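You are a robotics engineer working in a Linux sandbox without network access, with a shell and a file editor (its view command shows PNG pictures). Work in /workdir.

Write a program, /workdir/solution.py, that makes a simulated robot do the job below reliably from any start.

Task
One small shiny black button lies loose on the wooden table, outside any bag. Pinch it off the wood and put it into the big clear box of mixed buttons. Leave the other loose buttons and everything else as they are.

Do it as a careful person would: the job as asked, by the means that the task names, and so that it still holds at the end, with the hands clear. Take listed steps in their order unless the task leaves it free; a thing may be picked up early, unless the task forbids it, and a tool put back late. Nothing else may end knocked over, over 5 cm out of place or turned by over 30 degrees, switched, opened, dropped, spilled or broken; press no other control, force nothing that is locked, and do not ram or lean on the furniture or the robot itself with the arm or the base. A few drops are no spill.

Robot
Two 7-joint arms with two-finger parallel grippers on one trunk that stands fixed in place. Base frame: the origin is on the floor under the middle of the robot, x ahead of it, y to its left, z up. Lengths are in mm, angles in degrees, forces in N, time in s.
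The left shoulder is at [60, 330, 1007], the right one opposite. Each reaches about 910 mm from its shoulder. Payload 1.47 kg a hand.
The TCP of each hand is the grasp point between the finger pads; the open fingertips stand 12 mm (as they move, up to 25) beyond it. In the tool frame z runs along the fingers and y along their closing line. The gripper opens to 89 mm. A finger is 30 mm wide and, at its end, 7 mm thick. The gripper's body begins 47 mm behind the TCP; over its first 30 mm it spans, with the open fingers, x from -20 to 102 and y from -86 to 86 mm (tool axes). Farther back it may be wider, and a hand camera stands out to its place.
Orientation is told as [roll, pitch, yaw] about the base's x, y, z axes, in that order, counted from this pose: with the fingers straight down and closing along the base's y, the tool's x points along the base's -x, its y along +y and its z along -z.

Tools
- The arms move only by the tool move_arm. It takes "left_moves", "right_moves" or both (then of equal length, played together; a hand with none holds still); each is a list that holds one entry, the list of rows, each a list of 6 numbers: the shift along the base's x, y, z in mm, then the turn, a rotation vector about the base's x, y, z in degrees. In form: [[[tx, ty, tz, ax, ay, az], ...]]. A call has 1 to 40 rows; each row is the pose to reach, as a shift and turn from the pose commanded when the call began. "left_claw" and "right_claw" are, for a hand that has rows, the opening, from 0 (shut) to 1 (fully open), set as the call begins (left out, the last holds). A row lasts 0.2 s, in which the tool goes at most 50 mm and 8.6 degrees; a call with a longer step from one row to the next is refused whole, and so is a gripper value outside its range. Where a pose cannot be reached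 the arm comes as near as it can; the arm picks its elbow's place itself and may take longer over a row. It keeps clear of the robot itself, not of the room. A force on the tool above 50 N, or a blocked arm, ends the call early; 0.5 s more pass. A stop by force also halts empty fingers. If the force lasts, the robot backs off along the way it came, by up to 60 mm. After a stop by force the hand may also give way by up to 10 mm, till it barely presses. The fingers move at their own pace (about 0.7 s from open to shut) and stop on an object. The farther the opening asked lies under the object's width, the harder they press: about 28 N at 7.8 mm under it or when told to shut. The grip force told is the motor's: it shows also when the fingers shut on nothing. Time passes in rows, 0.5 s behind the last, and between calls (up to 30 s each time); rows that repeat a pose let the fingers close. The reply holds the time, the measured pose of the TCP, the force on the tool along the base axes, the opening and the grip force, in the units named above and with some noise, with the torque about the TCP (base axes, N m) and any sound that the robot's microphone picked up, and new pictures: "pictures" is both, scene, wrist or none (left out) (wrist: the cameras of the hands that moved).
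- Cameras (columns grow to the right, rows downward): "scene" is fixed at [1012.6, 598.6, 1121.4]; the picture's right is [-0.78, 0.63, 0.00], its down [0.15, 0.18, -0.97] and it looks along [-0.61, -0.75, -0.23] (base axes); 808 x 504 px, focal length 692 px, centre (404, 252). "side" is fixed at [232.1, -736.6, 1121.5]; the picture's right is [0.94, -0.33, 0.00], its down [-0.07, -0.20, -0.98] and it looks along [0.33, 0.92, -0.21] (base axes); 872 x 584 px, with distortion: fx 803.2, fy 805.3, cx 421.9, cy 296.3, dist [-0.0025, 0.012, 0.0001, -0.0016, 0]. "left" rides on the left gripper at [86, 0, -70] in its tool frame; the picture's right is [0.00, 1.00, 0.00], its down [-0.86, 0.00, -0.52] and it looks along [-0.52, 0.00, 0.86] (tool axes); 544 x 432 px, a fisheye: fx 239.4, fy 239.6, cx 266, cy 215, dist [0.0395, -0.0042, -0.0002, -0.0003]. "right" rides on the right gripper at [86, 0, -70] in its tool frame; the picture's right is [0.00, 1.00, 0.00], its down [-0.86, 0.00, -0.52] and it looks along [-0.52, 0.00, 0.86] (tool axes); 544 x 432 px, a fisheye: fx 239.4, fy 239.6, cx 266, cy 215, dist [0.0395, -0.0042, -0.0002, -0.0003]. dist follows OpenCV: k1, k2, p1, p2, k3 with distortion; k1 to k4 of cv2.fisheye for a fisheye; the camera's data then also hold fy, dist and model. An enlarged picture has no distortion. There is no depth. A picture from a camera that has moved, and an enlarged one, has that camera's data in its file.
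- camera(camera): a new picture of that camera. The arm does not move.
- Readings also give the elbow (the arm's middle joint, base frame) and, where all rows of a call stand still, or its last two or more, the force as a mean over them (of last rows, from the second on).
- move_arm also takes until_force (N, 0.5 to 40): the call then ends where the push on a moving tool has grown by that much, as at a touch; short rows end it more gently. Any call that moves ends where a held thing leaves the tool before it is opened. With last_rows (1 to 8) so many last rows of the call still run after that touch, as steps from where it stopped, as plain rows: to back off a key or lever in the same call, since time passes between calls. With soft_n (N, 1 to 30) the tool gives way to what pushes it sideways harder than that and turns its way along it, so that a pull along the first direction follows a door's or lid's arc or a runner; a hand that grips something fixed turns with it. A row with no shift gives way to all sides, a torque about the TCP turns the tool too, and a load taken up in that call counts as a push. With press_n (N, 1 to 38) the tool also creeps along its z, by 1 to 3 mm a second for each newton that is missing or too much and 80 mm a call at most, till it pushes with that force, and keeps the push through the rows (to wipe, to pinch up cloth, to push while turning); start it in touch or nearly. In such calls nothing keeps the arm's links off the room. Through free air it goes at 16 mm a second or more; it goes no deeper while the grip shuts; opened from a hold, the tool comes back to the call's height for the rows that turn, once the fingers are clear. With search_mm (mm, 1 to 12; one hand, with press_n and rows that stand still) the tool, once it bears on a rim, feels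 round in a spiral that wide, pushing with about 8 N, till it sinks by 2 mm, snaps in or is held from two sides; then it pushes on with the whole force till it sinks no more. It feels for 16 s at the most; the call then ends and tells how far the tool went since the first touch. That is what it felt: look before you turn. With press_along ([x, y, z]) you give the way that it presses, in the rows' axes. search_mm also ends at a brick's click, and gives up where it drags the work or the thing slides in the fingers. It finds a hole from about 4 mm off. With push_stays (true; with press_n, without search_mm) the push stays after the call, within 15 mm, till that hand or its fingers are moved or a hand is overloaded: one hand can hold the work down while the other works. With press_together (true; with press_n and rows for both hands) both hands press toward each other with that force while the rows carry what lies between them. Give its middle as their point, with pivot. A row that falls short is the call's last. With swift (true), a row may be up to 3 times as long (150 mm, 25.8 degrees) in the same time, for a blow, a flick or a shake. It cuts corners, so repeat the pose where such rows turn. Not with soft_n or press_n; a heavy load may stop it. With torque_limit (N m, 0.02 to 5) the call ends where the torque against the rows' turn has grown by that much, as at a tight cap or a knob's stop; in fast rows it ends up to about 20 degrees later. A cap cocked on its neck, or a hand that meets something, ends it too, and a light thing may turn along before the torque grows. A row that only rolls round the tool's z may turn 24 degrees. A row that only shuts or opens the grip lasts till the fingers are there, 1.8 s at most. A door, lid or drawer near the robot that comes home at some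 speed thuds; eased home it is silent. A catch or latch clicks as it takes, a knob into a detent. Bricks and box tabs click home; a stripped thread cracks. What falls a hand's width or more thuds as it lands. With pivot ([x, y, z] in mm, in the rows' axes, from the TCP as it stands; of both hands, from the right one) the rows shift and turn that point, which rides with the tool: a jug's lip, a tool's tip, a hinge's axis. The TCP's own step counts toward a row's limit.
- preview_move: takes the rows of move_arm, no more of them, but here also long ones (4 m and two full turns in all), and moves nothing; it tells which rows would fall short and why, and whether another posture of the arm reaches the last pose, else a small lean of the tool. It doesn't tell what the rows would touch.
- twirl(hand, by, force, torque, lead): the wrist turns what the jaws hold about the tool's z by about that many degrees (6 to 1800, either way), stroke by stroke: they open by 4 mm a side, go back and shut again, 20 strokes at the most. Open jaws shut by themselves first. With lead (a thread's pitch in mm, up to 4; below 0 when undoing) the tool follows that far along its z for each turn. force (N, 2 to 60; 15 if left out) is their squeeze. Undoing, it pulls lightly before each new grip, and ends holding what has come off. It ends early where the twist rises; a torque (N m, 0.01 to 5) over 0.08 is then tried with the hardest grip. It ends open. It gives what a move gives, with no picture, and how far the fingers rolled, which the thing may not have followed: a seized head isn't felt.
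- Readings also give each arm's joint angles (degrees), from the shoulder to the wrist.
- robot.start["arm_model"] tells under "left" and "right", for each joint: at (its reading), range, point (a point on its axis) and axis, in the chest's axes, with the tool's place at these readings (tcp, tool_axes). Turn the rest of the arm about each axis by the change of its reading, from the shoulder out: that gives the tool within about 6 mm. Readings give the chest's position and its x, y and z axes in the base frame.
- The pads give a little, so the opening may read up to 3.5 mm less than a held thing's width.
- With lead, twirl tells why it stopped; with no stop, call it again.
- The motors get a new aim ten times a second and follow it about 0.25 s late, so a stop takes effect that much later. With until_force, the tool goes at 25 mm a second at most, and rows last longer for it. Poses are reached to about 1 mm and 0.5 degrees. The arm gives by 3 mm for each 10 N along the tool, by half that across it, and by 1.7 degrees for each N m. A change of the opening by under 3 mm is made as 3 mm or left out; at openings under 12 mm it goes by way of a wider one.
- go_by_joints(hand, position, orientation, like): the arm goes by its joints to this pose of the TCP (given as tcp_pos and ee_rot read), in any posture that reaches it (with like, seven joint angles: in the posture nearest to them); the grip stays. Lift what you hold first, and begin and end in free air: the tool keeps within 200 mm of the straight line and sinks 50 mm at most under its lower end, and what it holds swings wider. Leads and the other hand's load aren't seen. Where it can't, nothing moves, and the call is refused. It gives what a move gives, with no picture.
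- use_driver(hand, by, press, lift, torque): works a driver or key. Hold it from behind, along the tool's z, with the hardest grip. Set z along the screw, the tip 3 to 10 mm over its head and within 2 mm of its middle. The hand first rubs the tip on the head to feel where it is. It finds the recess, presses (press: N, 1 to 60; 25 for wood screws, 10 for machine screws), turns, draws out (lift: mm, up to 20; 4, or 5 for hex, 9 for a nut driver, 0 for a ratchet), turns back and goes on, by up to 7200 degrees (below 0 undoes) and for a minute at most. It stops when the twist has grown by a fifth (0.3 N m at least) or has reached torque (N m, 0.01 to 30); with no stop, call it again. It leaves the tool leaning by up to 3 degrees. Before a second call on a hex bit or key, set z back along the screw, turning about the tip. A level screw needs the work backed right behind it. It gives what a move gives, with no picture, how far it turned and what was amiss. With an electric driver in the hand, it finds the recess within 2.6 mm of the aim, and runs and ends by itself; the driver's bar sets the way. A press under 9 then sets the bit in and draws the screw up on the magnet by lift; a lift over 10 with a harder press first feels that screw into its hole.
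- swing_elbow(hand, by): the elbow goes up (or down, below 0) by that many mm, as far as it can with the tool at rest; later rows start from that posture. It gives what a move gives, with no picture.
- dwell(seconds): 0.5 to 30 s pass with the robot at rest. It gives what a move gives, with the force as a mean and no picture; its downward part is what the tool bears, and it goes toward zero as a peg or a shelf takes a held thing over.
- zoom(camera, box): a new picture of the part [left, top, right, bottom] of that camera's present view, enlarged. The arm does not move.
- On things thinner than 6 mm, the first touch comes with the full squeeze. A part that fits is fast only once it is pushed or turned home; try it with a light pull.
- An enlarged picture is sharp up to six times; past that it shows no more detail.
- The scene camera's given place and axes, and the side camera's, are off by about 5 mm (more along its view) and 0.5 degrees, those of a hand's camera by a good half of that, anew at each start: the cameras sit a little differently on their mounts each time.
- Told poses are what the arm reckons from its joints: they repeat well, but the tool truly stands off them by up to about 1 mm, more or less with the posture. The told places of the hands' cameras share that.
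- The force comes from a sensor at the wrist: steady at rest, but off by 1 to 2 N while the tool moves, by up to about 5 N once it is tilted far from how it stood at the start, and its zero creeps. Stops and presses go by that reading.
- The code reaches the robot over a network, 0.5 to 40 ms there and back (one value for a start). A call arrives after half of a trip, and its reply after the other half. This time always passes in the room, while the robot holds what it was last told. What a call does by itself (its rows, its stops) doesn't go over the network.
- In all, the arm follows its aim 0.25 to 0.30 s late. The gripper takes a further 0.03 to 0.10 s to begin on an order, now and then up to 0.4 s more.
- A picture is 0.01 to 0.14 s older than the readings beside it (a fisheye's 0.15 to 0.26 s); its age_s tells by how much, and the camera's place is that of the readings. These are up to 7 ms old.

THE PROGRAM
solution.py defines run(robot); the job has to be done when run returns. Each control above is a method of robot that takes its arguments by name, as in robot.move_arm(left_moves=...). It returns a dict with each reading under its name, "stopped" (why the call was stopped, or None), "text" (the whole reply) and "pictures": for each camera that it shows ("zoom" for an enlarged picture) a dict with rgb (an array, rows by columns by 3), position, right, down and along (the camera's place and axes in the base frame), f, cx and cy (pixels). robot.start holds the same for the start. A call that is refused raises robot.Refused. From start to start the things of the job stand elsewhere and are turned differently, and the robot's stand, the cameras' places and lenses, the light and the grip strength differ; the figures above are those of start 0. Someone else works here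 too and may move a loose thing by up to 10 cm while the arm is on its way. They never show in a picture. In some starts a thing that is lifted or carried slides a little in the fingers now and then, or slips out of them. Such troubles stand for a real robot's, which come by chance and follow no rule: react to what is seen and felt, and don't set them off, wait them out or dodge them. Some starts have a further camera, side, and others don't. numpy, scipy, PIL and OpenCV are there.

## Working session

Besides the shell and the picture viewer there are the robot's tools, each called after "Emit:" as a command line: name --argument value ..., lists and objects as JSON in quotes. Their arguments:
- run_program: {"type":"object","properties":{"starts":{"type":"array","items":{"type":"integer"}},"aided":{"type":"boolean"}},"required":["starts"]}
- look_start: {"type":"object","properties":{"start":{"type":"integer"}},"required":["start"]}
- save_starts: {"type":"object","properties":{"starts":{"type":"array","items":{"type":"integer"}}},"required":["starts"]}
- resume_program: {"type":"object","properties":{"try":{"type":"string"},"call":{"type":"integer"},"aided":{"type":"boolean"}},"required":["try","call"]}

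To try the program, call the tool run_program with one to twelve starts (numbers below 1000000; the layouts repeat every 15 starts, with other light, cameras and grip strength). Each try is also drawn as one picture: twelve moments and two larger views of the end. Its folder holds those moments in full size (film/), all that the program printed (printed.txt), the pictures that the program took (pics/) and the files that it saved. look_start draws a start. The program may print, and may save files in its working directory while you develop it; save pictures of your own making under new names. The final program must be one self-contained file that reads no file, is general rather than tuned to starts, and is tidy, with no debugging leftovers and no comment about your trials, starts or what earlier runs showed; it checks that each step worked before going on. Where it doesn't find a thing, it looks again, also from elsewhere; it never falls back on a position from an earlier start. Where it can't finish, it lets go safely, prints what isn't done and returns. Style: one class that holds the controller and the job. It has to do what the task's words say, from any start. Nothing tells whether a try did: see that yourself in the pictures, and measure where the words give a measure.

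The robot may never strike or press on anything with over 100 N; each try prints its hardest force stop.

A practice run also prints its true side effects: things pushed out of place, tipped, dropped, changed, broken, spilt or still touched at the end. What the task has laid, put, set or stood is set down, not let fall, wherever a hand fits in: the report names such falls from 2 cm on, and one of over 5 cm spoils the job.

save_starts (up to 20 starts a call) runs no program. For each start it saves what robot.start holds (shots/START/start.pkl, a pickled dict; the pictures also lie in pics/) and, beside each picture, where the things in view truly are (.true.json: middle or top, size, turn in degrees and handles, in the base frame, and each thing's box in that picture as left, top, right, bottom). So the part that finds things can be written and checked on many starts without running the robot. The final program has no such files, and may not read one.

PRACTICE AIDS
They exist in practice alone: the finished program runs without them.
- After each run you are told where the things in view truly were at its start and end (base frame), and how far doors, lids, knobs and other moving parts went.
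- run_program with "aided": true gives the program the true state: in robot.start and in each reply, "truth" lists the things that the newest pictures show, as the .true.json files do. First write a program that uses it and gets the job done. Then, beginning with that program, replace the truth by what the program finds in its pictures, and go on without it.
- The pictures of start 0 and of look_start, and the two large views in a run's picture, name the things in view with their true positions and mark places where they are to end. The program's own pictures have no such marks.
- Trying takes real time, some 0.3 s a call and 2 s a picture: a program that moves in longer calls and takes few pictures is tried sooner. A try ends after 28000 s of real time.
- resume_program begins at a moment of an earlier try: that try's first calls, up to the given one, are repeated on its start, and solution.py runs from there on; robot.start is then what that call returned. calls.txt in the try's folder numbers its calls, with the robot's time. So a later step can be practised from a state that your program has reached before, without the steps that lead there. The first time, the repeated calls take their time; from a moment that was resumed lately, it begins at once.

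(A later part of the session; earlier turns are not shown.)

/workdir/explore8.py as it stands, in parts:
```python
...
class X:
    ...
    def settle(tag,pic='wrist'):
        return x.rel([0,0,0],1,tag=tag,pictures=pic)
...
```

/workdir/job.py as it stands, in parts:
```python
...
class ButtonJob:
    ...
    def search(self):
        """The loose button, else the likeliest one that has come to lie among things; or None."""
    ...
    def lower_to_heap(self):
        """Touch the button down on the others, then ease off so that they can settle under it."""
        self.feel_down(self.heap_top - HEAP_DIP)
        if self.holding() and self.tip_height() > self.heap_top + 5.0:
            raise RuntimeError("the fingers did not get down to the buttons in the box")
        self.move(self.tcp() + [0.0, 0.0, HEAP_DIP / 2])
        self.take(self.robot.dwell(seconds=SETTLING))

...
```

Emit:
run_program --starts '[152,153,154,155,156,157,158,159,160,161,162,163]' --aided true

```text
start 152: the program ran to its end; ended at 68 s after 47 calls; force stops 0; side effects: none; picture: runs/052_start152/film.png
truly, at the start (base frame, mm): small button middle [536.0, 95.0, 741.0], turned 137.0 degrees; button box middle [722.0, -70.0, 779.0], turned -44.0 degrees; baseball cap middle [577.0, 317.0, 768.0]
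truly, at the end (base frame, mm): small button middle [695.0, -73.0, 793.0], turned 123.0 degrees; button box middle [722.0, -70.0, 779.0], turned -44.0 degrees
Done: the black button is in the box.
at -17,-19 z 72>53 d 18,0,1,0,1,0 t=11.8

start 153: the program ran to its end; ended at 74 s after 51 calls; force stops 0; side effects: none; picture: runs/052_start153/film.png
truly, at the start (base frame, mm): small button middle [439.0, 176.0, 741.0], turned 110.0 degrees; button box middle [687.0, -35.0, 779.0], turned -44.0 degrees; baseball cap middle [542.0, 352.0, 768.0]
truly, at the end (base frame, mm): small button middle [638.0, -9.0, 791.0], turned 36.0 degrees; button box middle [687.0, -35.0, 779.0], turned -44.0 degrees
Done: the black button is in the box.
at -58,-15 z 54>51 d 4,4,2,1,1,0 t=11.8

start 154: the program ran to its end; ended at 74 s after 52 calls; force stops 0; side effects: none; picture: runs/052_start154/film.png
truly, at the start (base frame, mm): small button middle [474.0, 209.0, 741.0], turned -42.0 degrees; button box middle [722.0, -71.0, 779.0], turned -44.0 degrees; baseball cap middle [578.0, 316.0, 768.0]; zip bag middle [581.0, 124.0, 740.0]; large button middle [625.0, 71.0, 742.0], turned 12.0 degrees; large button middle [608.0, 43.0, 742.0], turned 52.0 degrees; large button middle [652.0, 87.0, 742.0], turned -28.0 degrees; small button middle [692.0, 108.0, 741.0], turned 79.0 degrees; zip bag middle [720.0, 133.0, 741.0]; zip bag middle [752.0, 209.0, 741.0]; zip bag middle [752.0, 191.0, 740.0]
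truly, at the end (base frame, mm): button box middle [722.0, -71.0, 779.0], turned -44.0 degrees
Done: the black button is in the box.
at -17,-15 z 72>53 d 19,0,0,0,0,0 t=11.9

start 155: the program ran to its end; ended at 80 s after 51 calls; force stops 0; side effects: none; picture: runs/052_start155/film.png
truly, at the start (base frame, mm): small button middle [415.0, 275.0, 741.0], turned 134.0 degrees; button box middle [722.0, 0.0, 779.0], turned -44.0 degrees; baseball cap middle [577.0, 387.0, 768.0]; zip bag middle [581.0, 195.0, 740.0]; large button middle [652.0, 158.0, 742.0], turned -28.0 degrees; zip bag middle [752.0, 280.0, 741.0]; large button middle [625.0, 142.0, 742.0], turned 12.0 degrees; small button middle [692.0, 179.0, 741.0], turned 79.0 degrees; zip bag middle [720.0, 204.0, 741.0]; zip bag middle [752.0, 262.0, 740.0]; large button middle [608.0, 114.0, 742.0], turned 52.0 degrees; zip bag middle [783.0, 306.0, 742.0]; bag of a few white buttons middle [802.0, 356.0, 743.0], turned -45.0 degrees; zip bag middle [776.0, 195.0, 743.0]; bag of cord locks middle [837.0, 274.0, 746.0], turned -45.0 degrees; bag of small white buttons middle [848.0, 231.0, 753.0], turned -45.0 degrees
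truly, at the end (base frame, mm): small button middle [692.0, 12.0, 795.0], turned 136.0 degrees; button box middle [722.0, 0.0, 779.0], turned -44.0 degrees
Done: the black button is in the box.
at -22,-22 z 69>56 d 15,1,1,0,1,1 t=12.2

start 156: the program ran to its end; ended at 77 s after 58 calls; force stops 0; side effects: none; picture: runs/052_start156/film.png
truly, at the start (base frame, mm): small button middle [641.0, 251.0, 741.0], turned 159.0 degrees; button box middle [687.0, -35.0, 779.0], turned -44.0 degrees; baseball cap middle [542.0, 352.0, 768.0]; zip bag middle [546.0, 160.0, 740.0]; large button middle [573.0, 79.0, 742.0], turned 52.0 degrees; large button middle [590.0, 107.0, 742.0], turned 12.0 degrees
truly, at the end (base frame, mm): small button middle [652.0, -29.0, 792.0], turned 162.0 degrees; button box middle [687.0, -35.0, 779.0], turned -44.0 degrees
Done: the black button is in the box.
at -29,-19 z 52>52 d 0,1,0,0,1,0 t=12.3

start 157: the program ran to its end; ended at 76 s after 52 calls; force stops 0; side effects: none; picture: runs/052_start157/film.png
truly, at the start (base frame, mm): small button middle [407.0, 206.0, 741.0], turned -171.0 degrees; button box middle [722.0, -71.0, 779.0], turned -44.0 degrees; baseball cap middle [578.0, 316.0, 768.0]
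truly, at the end (base frame, mm): small button middle [688.0, -80.0, 791.0], turned -140.0 degrees; button box middle [722.0, -71.0, 779.0], turned -44.0 degrees
Done: the black button is in the box.
at -17,-21 z 71>51 d 15,0,3,1,2,0 t=12.5

start 158: the program ran to its end; ended at 73 s after 51 calls; force stops 0; side effects: none; picture: runs/052_start158/film.png
truly, at the start (base frame, mm): small button middle [450.0, 275.0, 741.0], turned -94.0 degrees; button box middle [722.0, 0.0, 779.0], turned -44.0 degrees; baseball cap middle [577.0, 387.0, 768.0]; zip bag middle [581.0, 195.0, 740.0]; large button middle [608.0, 114.0, 742.0], turned 52.0 degrees; large button middle [625.0, 142.0, 742.0], turned 12.0 degrees; large button middle [652.0, 158.0, 742.0], turned -28.0 degrees; small button middle [692.0, 179.0, 741.0], turned 79.0 degrees; zip bag middle [720.0, 204.0, 741.0]; zip bag middle [752.0, 280.0, 741.0]; zip bag middle [752.0, 262.0, 740.0]; zip bag middle [783.0, 306.0, 742.0]
truly, at the end (base frame, mm): small button middle [681.0, -4.0, 795.0], turned -89.0 degrees; button box middle [722.0, 0.0, 779.0], turned -44.0 degrees
Done: the black button is in the box.
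at -22,-22 z 68>55 d 13,1,1,0,1,1 t=12.3

start 159: the program ran to its end; ended at 76 s after 51 calls; force stops 0; side effects: none; picture: runs/052_start159/film.png
truly, at the start (base frame, mm): small button middle [421.0, 159.0, 741.0], turned 60.0 degrees; button box middle [722.0, -70.0, 779.0], turned -44.0 degrees; baseball cap middle [577.0, 317.0, 768.0]; zip bag middle [581.0, 124.0, 740.0]
truly, at the end (base frame, mm): small button middle [697.0, -80.0, 793.0], turned 67.0 degrees; button box middle [722.0, -70.0, 779.0], turned -44.0 degrees
Done: the black button is in the box.
at -12,-28 z 54>54 d 0,0,0,0,1,1 t=12.1

start 160: the program ran to its end; ended at 99 s after 84 calls; force stops 0; side effects: none; picture: runs/052_start160/film.png
truly, at the start (base frame, mm): small button middle [428.0, 274.0, 741.0], turned 79.0 degrees; button box middle [722.0, 0.0, 779.0], turned -44.0 degrees; baseball cap middle [577.0, 387.0, 768.0]; zip bag middle [581.0, 195.0, 740.0]; large button middle [608.0, 114.0, 742.0], turned 52.0 degrees; large button middle [625.0, 142.0, 742.0], turned 12.0 degrees; large button middle [652.0, 158.0, 742.0], turned -28.0 degrees
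truly, at the end (base frame, mm): small button middle [702.0, -6.0, 797.0], turned 128.0 degrees; button box middle [722.0, 0.0, 779.0], turned -44.0 degrees
Done: the black button is in the box.
carry:NO(h=42 w=0.0 out=76) at -10,-19 z 57>57 d 0,0,1,0,1,0 t=11.6

start 161: the program ran to its end; ended at 76 s after 52 calls; force stops 0; side effects: none; picture: runs/052_start161/film.png
truly, at the start (base frame, mm): small button middle [455.0, 189.0, 741.0], turned 50.0 degrees; button box middle [722.0, -70.0, 779.0], turned -44.0 degrees; baseball cap middle [577.0, 317.0, 768.0]; zip bag middle [581.0, 124.0, 740.0]; large button middle [625.0, 71.0, 742.0], turned 12.0 degrees; large button middle [608.0, 44.0, 742.0], turned 52.0 degrees; large button middle [652.0, 87.0, 742.0], turned -28.0 degrees; small button middle [692.0, 109.0, 741.0], turned 79.0 degrees; zip bag middle [720.0, 133.0, 741.0]; zip bag middle [752.0, 209.0, 741.0]; zip bag middle [752.0, 191.0, 740.0]
truly, at the end (base frame, mm): small button middle [697.0, -66.0, 794.0], turned 73.0 degrees; button box middle [722.0, -70.0, 779.0], turned -44.0 degrees
Done: the black button is in the box.
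at -18,-20 z 70>54 d 15,0,1,0,0,0 t=12.4

start 162: the program ran to its end; ended at 74 s after 52 calls; force stops 0; side effects: none; picture: runs/052_start162/film.png
truly, at the start (base frame, mm): small button middle [538.0, 53.0, 741.0], turned -79.0 degrees; button box middle [722.0, -70.0, 779.0], turned -44.0 degrees; zip bag middle [581.0, 124.0, 740.0]; baseball cap middle [577.0, 317.0, 768.0]
truly, at the end (base frame, mm): small button middle [684.0, -66.0, 791.0], turned -106.0 degrees; button box middle [722.0, -70.0, 779.0], turned -44.0 degrees
Done: the black button is in the box.
at -19,-22 z 70>51 d 18,0,0,0,2,1 t=12.5

start 163: the program ran to its end; ended at 68 s after 47 calls; force stops 0; side effects: none; picture: runs/052_start163/film.png
truly, at the start (base frame, mm): small button middle [401.0, 169.0, 741.0], turned -130.0 degrees; button box middle [687.0, -106.0, 779.0], turned -44.0 degrees; baseball cap middle [542.0, 281.0, 768.0]; zip bag middle [546.0, 89.0, 740.0]; large button middle [573.0, 8.0, 742.0], turned 52.0 degrees; large button middle [590.0, 36.0, 742.0], turned 12.0 degrees; large button middle [616.0, 51.0, 742.0], turned -28.0 degrees; small button middle [656.0, 73.0, 741.0], turned 79.0 degrees; zip bag middle [685.0, 98.0, 741.0]; zip bag middle [717.0, 173.0, 741.0]; zip bag middle [716.0, 156.0, 740.0]; large button middle [743.0, 4.0, 742.0], turned 110.0 degrees
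truly, at the end (base frame, mm): small button middle [655.0, -108.0, 795.0], turned -129.0 degrees; button box middle [687.0, -106.0, 779.0], turned -44.0 degrees
Done: the black button is in the box.
at -19,-22 z 70>55 d 15,0,1,0,0,0 t=11.8
```

Emit:
run_program --starts '[164,165,166,167,168,169,170,171,172,173,174,175]' --aided true

```text
start 164: the program ran to its end; ended at 71 s after 47 calls; force stops 0; side effects: none; picture: runs/053_start164/film.png
truly, at the start (base frame, mm): small button middle [421.0, 186.0, 741.0], turned -65.0 degrees; button box middle [722.0, -71.0, 779.0], turned -44.0 degrees; large button middle [608.0, 43.0, 742.0], turned 52.0 degrees; baseball cap middle [578.0, 316.0, 768.0]; large button middle [625.0, 71.0, 742.0], turned 12.0 degrees; zip bag middle [581.0, 124.0, 740.0]; large button middle [652.0, 87.0, 742.0], turned -28.0 degrees
truly, at the end (base frame, mm): small button middle [685.0, -73.0, 795.0], turned -65.0 degrees; button box middle [722.0, -71.0, 779.0], turned -44.0 degrees
Done: the black button is in the box.
at -18,-22 z 69>55 d 14,2,0,0,0,0 t=12.0

start 165: the program ran to its end; ended at 68 s after 47 calls; force stops 0; side effects: none; picture: runs/053_start165/film.png
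truly, at the start (base frame, mm): small button middle [443.0, 164.0, 741.0], turned 13.0 degrees; button box middle [652.0, -70.0, 779.0], turned -44.0 degrees; baseball cap middle [507.0, 317.0, 768.0]; zip bag middle [511.0, 124.0, 740.0]; large button middle [554.0, 71.0, 742.0], turned 12.0 degrees; large button middle [581.0, 87.0, 742.0], turned -28.0 degrees; large button middle [538.0, 44.0, 742.0], turned 52.0 degrees; small button middle [621.0, 109.0, 741.0], turned 79.0 degrees; zip bag middle [649.0, 133.0, 741.0]; zip bag middle [681.0, 209.0, 741.0]; zip bag middle [681.0, 191.0, 740.0]; zip bag middle [713.0, 235.0, 742.0]; zip bag middle [705.0, 124.0, 743.0]; bag of a few white buttons middle [732.0, 285.0, 743.0], turned -45.0 degrees
truly, at the end (base frame, mm): small button middle [616.0, -64.0, 793.0], turned 37.0 degrees; button box middle [652.0, -70.0, 779.0], turned -44.0 degrees
Done: the black button is in the box.
at -22,-23 z 65>53 d 11,0,0,0,1,0 t=11.6

start 166: the program ran to its end; ended at 74 s after 52 calls; force stops 0; side effects: none; picture: runs/053_start166/film.png
truly, at the start (base frame, mm): small button middle [395.0, 206.0, 741.0], turned 1.0 degrees; button box middle [652.0, -70.0, 779.0], turned -44.0 degrees; baseball cap middle [507.0, 317.0, 768.0]; zip bag middle [511.0, 124.0, 740.0]; large button middle [554.0, 71.0, 742.0], turned 12.0 degrees; large button middle [581.0, 87.0, 742.0], turned -28.0 degrees; large button middle [538.0, 44.0, 742.0], turned 52.0 degrees; small button middle [621.0, 109.0, 741.0], turned 79.0 degrees; zip bag middle [649.0, 133.0, 741.0]; zip bag middle [681.0, 209.0, 741.0]; zip bag middle [681.0, 191.0, 740.0]; zip bag middle [713.0, 235.0, 742.0];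 zip bag middle [705.0, 124.0, 743.0]; bag of a few white buttons middle [732.0, 285.0, 743.0], turned -45.0 degrees
truly, at the end (base frame, mm): small button middle [620.0, -78.0, 778.0], turned -13.0 degrees; button box middle [652.0, -70.0, 779.0], turned -44.0 degrees
Done: the black button is in the box.
at -14,-27 z 38>38 d 0,0,0,0,1,0 t=11.7

start 167: the program ran to its end; ended at 70 s after 52 calls; force stops 0; side effects: none; picture: runs/053_start167/film.png
truly, at the start (base frame, mm): small button middle [536.0, 95.0, 741.0], turned 137.0 degrees; button box middle [722.0, -70.0, 779.0], turned -44.0 degrees; baseball cap middle [577.0, 317.0, 768.0]; zip bag middle [581.0, 124.0, 740.0]
truly, at the end (base frame, mm): small button middle [681.0, -67.0, 794.0], turned 114.0 degrees; button box middle [722.0, -70.0, 779.0], turned -44.0 degrees
Done: the black button is in the box.
at -18,-19 z 69>54 d 18,0,0,1,2,0 t=12.0

start 168: the program ran to its end; ended at 79 s after 71 calls; force stops 0; side effects: small button was let fall 3 cm into its place; picture: runs/053_start168/film.png
truly, at the start (base frame, mm): small button middle [439.0, 176.0, 741.0], turned 110.0 degrees; button box middle [687.0, -35.0, 779.0], turned -44.0 degrees; large button middle [573.0, 79.0, 742.0], turned 52.0 degrees; large button middle [590.0, 107.0, 742.0], turned 12.0 degrees; large button middle [616.0, 122.0, 742.0], turned -28.0 degrees; zip bag middle [546.0, 160.0, 740.0]; baseball cap middle [542.0, 352.0, 768.0]
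truly, at the end (base frame, mm): small button middle [620.0, 7.0, 781.0], turned -130.0 degrees; button box middle [687.0, -35.0, 779.0], turned -44.0 degrees
Done: the black button is in the box.
carry:NO(h=45 w=0.0 out=65) carry:NO(h=80 w=0.0 out=-72) at -80,-17 z 43>41 d 1,1,2,1,1,0 t=12.1

start 169: the program ran to its end; ended at 74 s after 52 calls; force stops 0; side effects: none; picture: runs/053_start169/film.png
truly, at the start (base frame, mm): small button middle [474.0, 209.0, 741.0], turned -42.0 degrees; button box middle [722.0, -71.0, 779.0], turned -44.0 degrees; large button middle [608.0, 43.0, 742.0], turned 52.0 degrees; large button middle [625.0, 71.0, 742.0], turned 12.0 degrees; zip bag middle [581.0, 124.0, 740.0]; large button middle [652.0, 87.0, 742.0], turned -28.0 degrees; baseball cap middle [578.0, 316.0, 768.0]
truly, at the end (base frame, mm): small button middle [705.0, -78.0, 790.0], turned -140.0 degrees; button box middle [722.0, -71.0, 779.0], turned -44.0 degrees
Done: the black button is in the box.
at -7,-12 z 50>50 d 1,0,0,0,0,0 t=12.4

start 170: the program ran to its end; ended at 75 s after 46 calls; force stops 0; side effects: none; picture: runs/053_start170/film.png
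truly, at the start (base frame, mm): small button middle [415.0, 275.0, 741.0], turned 134.0 degrees; button box middle [722.0, 0.0, 779.0], turned -44.0 degrees; baseball cap middle [578.0, 387.0, 768.0]; large button middle [608.0, 114.0, 742.0], turned 52.0 degrees; zip bag middle [581.0, 195.0, 740.0]
truly, at the end (base frame, mm): small button middle [685.0, 8.0, 794.0], turned -107.0 degrees; button box middle [722.0, 0.0, 779.0], turned -44.0 degrees
Done: the black button is in the box.
at -22,-20 z 69>54 d 15,1,1,0,1,1 t=11.4

start 171: the program ran to its end; ended at 74 s after 58 calls; force stops 0; side effects: none; picture: runs/053_start171/film.png
truly, at the start (base frame, mm): small button middle [641.0, 251.0, 741.0], turned 159.0 degrees; button box middle [687.0, -35.0, 779.0], turned -44.0 degrees; baseball cap middle [542.0, 352.0, 768.0]; large button middle [573.0, 79.0, 742.0], turned 52.0 degrees; zip bag middle [546.0, 160.0, 740.0]; large button middle [590.0, 107.0, 742.0], turned 12.0 degrees; large button middle [616.0, 122.0, 742.0], turned -28.0 degrees
truly, at the end (base frame, mm): small button middle [652.0, -29.0, 793.0], turned -179.0 degrees; button box middle [687.0, -35.0, 779.0], turned -44.0 degrees
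Done: the black button is in the box.
at -24,-20 z 69>53 d 15,2,2,0,1,0 t=11.3

start 172: the program ran to its end; ended at 73 s after 47 calls; force stops 0; side effects: none; picture: runs/053_start172/film.png
truly, at the start (base frame, mm): small button middle [407.0, 207.0, 741.0], turned -171.0 degrees; button box middle [722.0, -70.0, 779.0], turned -44.0 degrees; baseball cap middle [577.0, 317.0, 768.0]; zip bag middle [581.0, 124.0, 740.0]; large button middle [608.0, 44.0, 742.0], turned 52.0 degrees; large button middle [625.0, 71.0, 742.0], turned 12.0 degrees; large button middle [652.0, 87.0, 742.0], turned -28.0 degrees
truly, at the end (base frame, mm): small button middle [694.0, -73.0, 793.0], turned 170.0 degrees; button box middle [722.0, -70.0, 779.0], turned -44.0 degrees
Done: the black button is in the box.
at -18,-20 z 71>53 d 17,0,0,1,0,0 t=12.6

start 173: the program ran to its end; ended at 74 s after 51 calls; force stops 0; side effects: none; picture: runs/053_start173/film.png
truly, at the start (base frame, mm): small button middle [450.0, 275.0, 741.0], turned -94.0 degrees; button box middle [722.0, 0.0, 779.0], turned -44.0 degrees; large button middle [608.0, 114.0, 742.0], turned 52.0 degrees
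truly, at the end (base frame, mm): small button middle [686.0, 2.0, 796.0], turned 149.0 degrees; button box middle [722.0, 0.0, 779.0], turned -44.0 degrees
Done: the black button is in the box.
at -26,-28 z 57>56 d 1,1,1,1,1,1 t=11.7

start 174: the program ran to its end; ended at 105 s after 73 calls; force stops 0; side effects: none; picture: runs/053_start174/film.png
truly, at the start (base frame, mm): small button middle [421.0, 159.0, 741.0], turned 60.0 degrees; button box middle [722.0, -70.0, 779.0], turned -44.0 degrees; baseball cap middle [577.0, 317.0, 768.0]; zip bag middle [581.0, 124.0, 740.0]; large button middle [625.0, 71.0, 742.0], turned 12.0 degrees; large button middle [608.0, 44.0, 742.0], turned 52.0 degrees; large button middle [652.0, 87.0, 742.0], turned -28.0 degrees; small button middle [692.0, 109.0, 741.0], turned 79.0 degrees
truly, at the end (base frame, mm): small button middle [694.0, -77.0, 794.0], turned -157.0 degrees; button box middle [722.0, -70.0, 779.0], turned -44.0 degrees
Done: the black button is in the box.
carry:NO(h=85 w=0.0 out=-7) at -16,-21 z 74>54 d 20,1,0,0,0,0,0 t=17.2

start 175: the program ran to its end; ended at 71 s after 47 calls; force stops 0; side effects: none; picture: runs/053_start175/film.png
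truly, at the start (base frame, mm): small button middle [428.0, 274.0, 741.0], turned 79.0 degrees; button box middle [722.0, 0.0, 779.0], turned -44.0 degrees; baseball cap middle [578.0, 387.0, 768.0]; zip bag middle [581.0, 195.0, 740.0]; large button middle [608.0, 114.0, 742.0], turned 52.0 degrees; large button middle [625.0, 142.0, 742.0], turned 12.0 degrees; large button middle [652.0, 157.0, 742.0], turned -28.0 degrees; small button middle [692.0, 179.0, 741.0], turned 79.0 degrees; large button middle [778.0, 110.0, 742.0], turned 110.0 degrees; zip bag middle [720.0, 204.0, 741.0]; zip bag middle [752.0, 279.0, 741.0]; zip bag middle [752.0, 262.0, 740.0]; bag of large cream buttons middle [822.0, 154.0, 753.0], turned -45.0 degrees; zip bag middle [784.0, 306.0, 742.0]; zip bag middle [776.0, 194.0, 743.0]
truly, at the end (base frame, mm): small button middle [694.0, -4.0, 794.0], turned 76.0 degrees; button box middle [722.0, 0.0, 779.0], turned -44.0 degrees
Done: the black button is in the box.
at -19,-21 z 54>54 d 0,0,0,0,0,0 t=11.5
```

```bash
cd /workdir; cat > t65.py <<'E'
import glob,re,sys
for r in sorted(sum((glob.glob(f'runs/{a}_*') for a in sys.argv[1:]),[])):
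    L=[l for l in open(r+'/log.txt') if re.match(r'\d+ (lower_to_heap|w/carry move_arm)',l)]
    out=[]
    for l in L[-4:]:
        m=re.search(r'\] ([\d.]+) ([\d.]+) +(.*?)\[\(\[(\S+), (\S+), (\S+)\], (\d+)',l)
        t=re.search(r'\[([\d.-]+), ([\d.-]+), ([\d.-]+)\]',l)
        out.append(f"{l.split()[1][-9:]}:tcp{float(t[3])-765.3:.0f} w{m[1]} z{float(m[6])-740:.0f}/{m[7]}" if m else l[:30])
    if any('w0.0' in o for o in out): print(r[5:],' | '.join(out))
E
python3 t65.py 050 052 053; grep -h -E "carry move_arm|>> carry|table_is_clear|pinch " runs/053_start174/log.txt | cut -c1-220
```

```text
050_start140 w/carry:tcp80 w0.0 z39/117
050_start144 w/carry:tcp86 w11.9 z87/9 | feel_down:tcp68 w0.0 z50/47 | r_to_heap:tcp72 w0.0 z50/47 | r_to_heap:tcp72 w0.0 z49/63
050_start145 w/carry:tcp79 w0.0 z49/136
050_start147 w/carry:tcp85 w11.8 z86/9 | feel_down:tcp67 w11.8 z69/9 | r_to_heap:tcp71 w11.8 z73/9 | r_to_heap:tcp71 w0.0 z62/114
050_start148 w/carry:tcp82 w12.0 z83/8 | feel_down:tcp70 w0.0 z56/136 | r_to_heap:tcp74 w0.0 z56/133 | r_to_heap:tcp73 w0.0 z54/133
052_start153 w/carry:tcp83 w12.1 z84/2 | feel_down:tcp66 w12.1 z67/2 | r_to_heap:tcp70 w12.1 z71/2 | r_to_heap:tcp70 w0.0 z54/38
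052_start156 w/carry:tcp77 w11.9 z78/2 | feel_down:tcp61 w11.9 z63/2 | r_to_heap:tcp66 w11.9 z67/2 | r_to_heap:tcp66 w0.0 z52/42
052_start159 w/carry:tcp83 w11.9 z85/9 | feel_down:tcp66 w11.9 z68/9 | r_to_heap:tcp70 w11.9 z72/9 | r_to_heap:tcp70 w0.0 z54/43
052_start160 w/carry:tcp82 w12.0 z83/1 | feel_down:tcp65 w12.0 z67/1 | r_to_heap:tcp69 w12.0 z71/1 | r_to_heap:tcp69 w0.0 z57/2
053_start166 w/carry:tcp79 w12.0 z80/3 | feel_down:tcp62 w12.0 z63/3 | r_to_heap:tcp66 w12.0 z67/2 | r_to_heap:tcp66 w0.0 z38/103
053_start168 w/carry:tcp45 w0.0 z1/0 | w/carry:tcp79 w0.0 z43/52
053_start169 w/carry:tcp84 w12.0 z87/9 | feel_down:tcp67 w12.0 z69/9 | r_to_heap:tcp70 w12.0 z73/9 | r_to_heap:tcp70 w0.0 z50/97
053_start173 w/carry:tcp79 w12.0 z80/4 | feel_down:tcp62 w12.0 z64/4 | r_to_heap:tcp66 w12.0 z68/4 | r_to_heap:tcp67 w0.0 z57/127
053_start175 w/carry:tcp80 w12.1 z82/1 | feel_down:tcp62 w12.1 z64/1 | r_to_heap:tcp68 w12.1 z69/1 | r_to_heap:tcp67 w0.0 z54/24
   >> plan_pinch (np.int64(45), 9) 
   >> pinch True h=0 w=12.0 out=246
30 w/carry move_arm 18 40.9 stopped in row 14 (left hand): the held thing left the tool; the commanded  [622.7, 4.4, 850.2] 44.9 [0.7, 0.0, 0.5] 0.0 22.8 thud [([573.0, 22.0, 741.0], 0)]
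   >> carry False h=85 w=0.0 out=-7
   >> plan_pinch (np.int64(295), -3) 
   >> pinch True h=0 w=12.0 out=42
50 w/carry move_arm 10 68.0  [688.0, -75.2, 851.0] -65.6 [-0.6, 0.5, 0.6] 12.0 27.8  [([693.0, -78.0, 827.0], 11)]
   >> carry True h=82 w=12.0 out=-67
58 w/table_is_clear/look_from/travel/travel move_arm 16 88.8  [688.1, -74.4, 871.2] 170.6 [-0.1, 0.2, 0.2] 24.0 0.0  [([693.0, -77.0, 794.0], 14)]
59 w/table_is_clear/look_from/travel move_arm 16 92.6  [530.1, 149.7, 1040.2] 44.9 [-0.6, -0.1, 0.3] 24.0 0.0  [([693.0, -77.0, 794.0], 14)]
60 w/table_is_clear/look_from/look dwell  93.7  [530.0, 149.6, 1040.0] 45.0 [-0.1, 0.0, 0.2] 24.0 0.1  [([693.0, -77.0, 794.0], 14)]
61 w/table_is_clear/look_from/look camera  None        [([693.0, -77.0, 794.0], 14)]
62 w/table_is_clear dwell  99.2  [530.0, 149.6, 1040.1] 45.0 [-0.1, -0.1, 0.2] 24.0 0.2  [([693.0, -77.0, 794.0], 14)]
63 w/table_is_clear/look dwell  100.2  [530.0, 149.6, 1040.1] 45.0 [0.0, 0.0, 0.2] 24.0 0.0  [([693.0, -77.0, 794.0], 13)]
64 w/table_is_clear/look camera  None        [([693.0, -77.0, 794.0], 13)]
65 w/table_is_clear/scan/w/buttons_on_table/enlarge zoom  None        [([693.0, -77.0, 794.0], 13)]
66 w/table_is_clear/scan/w/buttons_on_table/enlarge zoom  None        [([693.0, -77.0, 794.0], 13)]
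67 w/table_is_clear/scan/w/buttons_on_table/enlarge zoom  None        [([693.0, -77.0, 794.0], 13)]
68 w/table_is_clear/scan/w/buttons_on_table/enlarge zoom  None        [([693.0, -77.0, 794.0], 13)]
69 w/table_is_clear/scan/w/buttons_on_table/enlarge zoom  None        [([693.0, -77.0, 794.0], 13)]
70 w/table_is_clear/scan/w/buttons_on_table/enlarge zoom  None        [([693.0, -77.0, 794.0], 13)]
71 w/table_is_clear/scan/w/buttons_on_table/enlarge zoom  None        [([693.0, -77.0, 794.0], 13)]
72 w/table_is_clear/scan/w/buttons_on_table/enlarge zoom  None        [([693.0, -77.0, 794.0], 13)]
   >> table_is_clear True h=275 w=24.0 out=160
```

```bash
cd /workdir; cat runs/047_start90/printed.txt | cut -c1-600; grep -E "left the tool|plan_pinch|feel_down|between_jaws|>> pinch|squeeze" runs/047_start90/log.txt | cut -c1-230 | head -40; grep -m1 ">> fit_box" runs/047_start90/log.txt
```

```text
Not done: the black button is not in the box, since it could not be pinched where it lies.
carry:NO(h=84 w=0.0 out=-26) pinch:NO(h=78 w=24.0 out=13) pinch:NO(h=6 w=24.0 out=20) pinch:NO(h=6 w=24.0 out=19) pinch:NO(h=6 w=24.0 out=20) pinch:NO(h=6 w=24.0 out=20) pinch:NO(h=14 w=24.0 out=17) pinch:NO(h=6 w=24.0 out=18) pinch:NO(h=6 w=24.0 out=16) at -138,-20 z 1>1 d 0,0,0,0,0,0,0,0,0,0,0,0,0,0,0,0,0,0,0,0,0,0,0,0,0,0,0,0,0,0,0,0,0,0,0,0,0,0,0,0,0,0,0,0,0,0,0,0,0,0,0,0,0,0,0,0,0,0,0,0,0,0,0,0,0,0,0,0,0,0,0,0,0,0 t=138.1
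   >> plan_pinch (np.int64(45), 0) 
17 w/pinch/straddle/feel_down move_arm 31 26.1 stopped in row 30 (left hand): the force on the tool changed by as much as  [443.6, 158.1, 765.6] 44.9 [-0.2, -0.2, 0.6] 23.6 0.0  [([443.0, 164.0, 741.0], 0)]
   >> between_jaws [-4.5  4.8] 
22 w/pinch/straddle/feel_down move_arm 8 30.0 stopped in row 6 (left hand): the force on the tool changed by as much as w [443.0, 164.5, 765.4] 44.9 [0.0, 0.1, 0.1] 23.6 0.1  [([443.0, 164.0, 741.0], 0)]
   >> between_jaws [ 0.  -0.5] 
26 w/pinch/squeeze/stay move_arm 1 31.9  [443.1, 164.4, 765.4] 44.9 [-0.9, 0.3, 2.5] 23.6 0.0  [([443.0, 164.0, 741.0], 0)]
27 w/pinch/squeeze/stay move_arm 4 33.5  [443.4, 164.2, 765.7] 44.9 [-0.5, 0.2, 3.2] 12.0 28.0  [([443.0, 164.0, 741.0], 0)]
   >> pinch True h=0 w=12.0 out=183
30 w/carry move_arm 16 38.5 stopped in row 12 (left hand): the held thing left the tool; the commanded  [572.8, -3.3, 849.5] 44.9 [0.0, 0.0, 0.0] 0.0 22.7 thud [([537.0, 8.0, 741.0], 0)]
   >> plan_pinch (np.int64(315), -11) 
50 w/pinch/straddle/feel_down move_arm 31 59.0 stopped in row 8 (left hand): the force on the tool changed by as much as w [529.6, 8.6, 843.5] -45.5 [-0.5, 0.1, 0.3] 24.0 0.1  [([537.0, 8.0, 741.0], 0)]
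   >> pinch False h=78 w=24.0 out=13
   >> plan_pinch (np.int64(320), -11) 
61 w/pinch/straddle/feel_down move_arm 32 72.1 stopped in row 27 (left hand): the force on the tool changed by as much as  [525.1, 13.4, 771.6] -40.1 [-0.2, 0.6, 0.6] 24.0 0.1  [([537.0, 8.0, 741.0], 0)]
   >> pinch False h=6 w=24.0 out=20
   >> plan_pinch (np.int64(315), -11) 
72 w/pinch/straddle/feel_down move_arm 31 86.9 stopped in row 27 (left hand): the force on the tool changed by as much as  [525.3, 14.6, 768.4] -45.1 [-0.3, -0.1, 0.6] 24.0 0.0  [([537.0, 8.0, 741.0], 0)]
   >> between_jaws [-12.2   4. ] 
77 w/pinch/straddle/feel_down move_arm 10 90.6 stopped in row 5 (left hand): the force on the tool changed by as much as w [528.5, 16.0, 771.7] -45.1 [-0.4, 0.2, 0.9] 24.0 0.0  [([537.0, 8.0, 741.0], 0)]
   >> pinch False h=6 w=24.0 out=19
   >> plan_pinch (np.int64(320), -11) 
88 w/pinch/straddle/feel_down move_arm 31 105.0 stopped in row 26 (left hand): the force on the tool changed by as much as  [525.3, 13.9, 771.7] -40.0 [-0.7, 0.5, 1.0] 24.0 0.1  [([537.0, 8.0, 741.0], 0)]
   >> pinch False h=6 w=24.0 out=20
   >> plan_pinch (np.int64(315), -11) 
99 w/pinch/straddle/feel_down move_arm 31 119.5 stopped in row 26 (left hand): the force on the tool changed by as much as  [526.2, 14.8, 771.7] -45.0 [0.0, -0.1, 0.0] 24.0 0.1  [([537.0, 8.0, 741.0], 0)]
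   >> pinch False h=6 w=24.0 out=20
   >> plan_pinch (np.int64(320), -11) 
110 w/pinch/straddle/feel_down move_arm 31 133.7 stopped in row 28 (left hand): the force on the tool changed by as much as  [524.5, 15.3, 765.7] -40.2 [-0.6, 0.4, 0.8] 24.0 0.0  [([537.0, 8.0, 741.0], 0)]
   >> between_jaws [-16.5   1.8] 
115 w/pinch/straddle/feel_down move_arm 10 136.9 stopped in row 3 (left hand): the force on the tool changed by as much as w [529.2, 13.3, 779.9] -39.7 [-0.1, 0.3, 0.4] 24.0 0.6  [([537.0, 8.0, 741.0], 0)]
   >> pinch False h=14 w=24.0 out=17
   >> plan_pinch (np.int64(315), -11) 
126 w/pinch/straddle/feel_down move_arm 31 150.7 stopped in row 27 (left hand): the force on the tool changed by as much as  [526.0, 15.5, 768.9] -44.8 [0.3, -0.1, 0.9] 24.0 0.3  [([537.0, 8.0, 741.0], 0)]
   >> between_jaws [-13.    4.2] 
131 w/pinch/straddle/feel_down move_arm 10 154.4 stopped in row 5 (left hand): the force on the tool changed by as much as w [530.2, 16.4, 771.7] -45.4 [-0.5, 0.0, 0.8] 24.0 0.0  [([537.0, 8.0, 741.0], 0)]
   >> pinch False h=6 w=24.0 out=18
   >> plan_pinch (np.int64(320), -11) 
142 w/pinch/straddle/feel_down move_arm 31 169.2 stopped in row 28 (left hand): the force on the tool changed by as much as  [524.2, 14.0, 765.6] -39.9 [0.1, 0.4, 0.3] 24.0 0.1  [([537.0, 8.0, 741.0], 0)]
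   >> between_jaws [-16.8   2.5] 
147 w/pinch/straddle/feel_down move_arm 9 173.5 stopped in row 5 (left hand): the force on the tool changed by as much as w [530.1, 13.5, 771.6] -39.9 [-0.5, 0.7, 0.7] 24.0 0.1  [([537.0, 8.0, 741.0], 0)]
   >> fit_box (np.float32(0.488172), array([665., -59.]), -44) 
```

```bash
cd /workdir; python3 - <<'E'
s=open('job.py').read()
a='"""Touch the button down on the others, then ease off so that they can settle under it."""'
b='"""Bring the button down to the others, then ease off so that any it met can settle."""'
assert a in s
open('job.py','w').write(s.replace(a,b))
E
cp job.py job_v10.py; cp job.py solution.py; grep -nE "open\(|pickle|truth|import " solution.py
```

```text
6:import cv2
7:import numpy as np
8:from scipy import ndimage
9:from scipy.spatial.transform import Rotation
```

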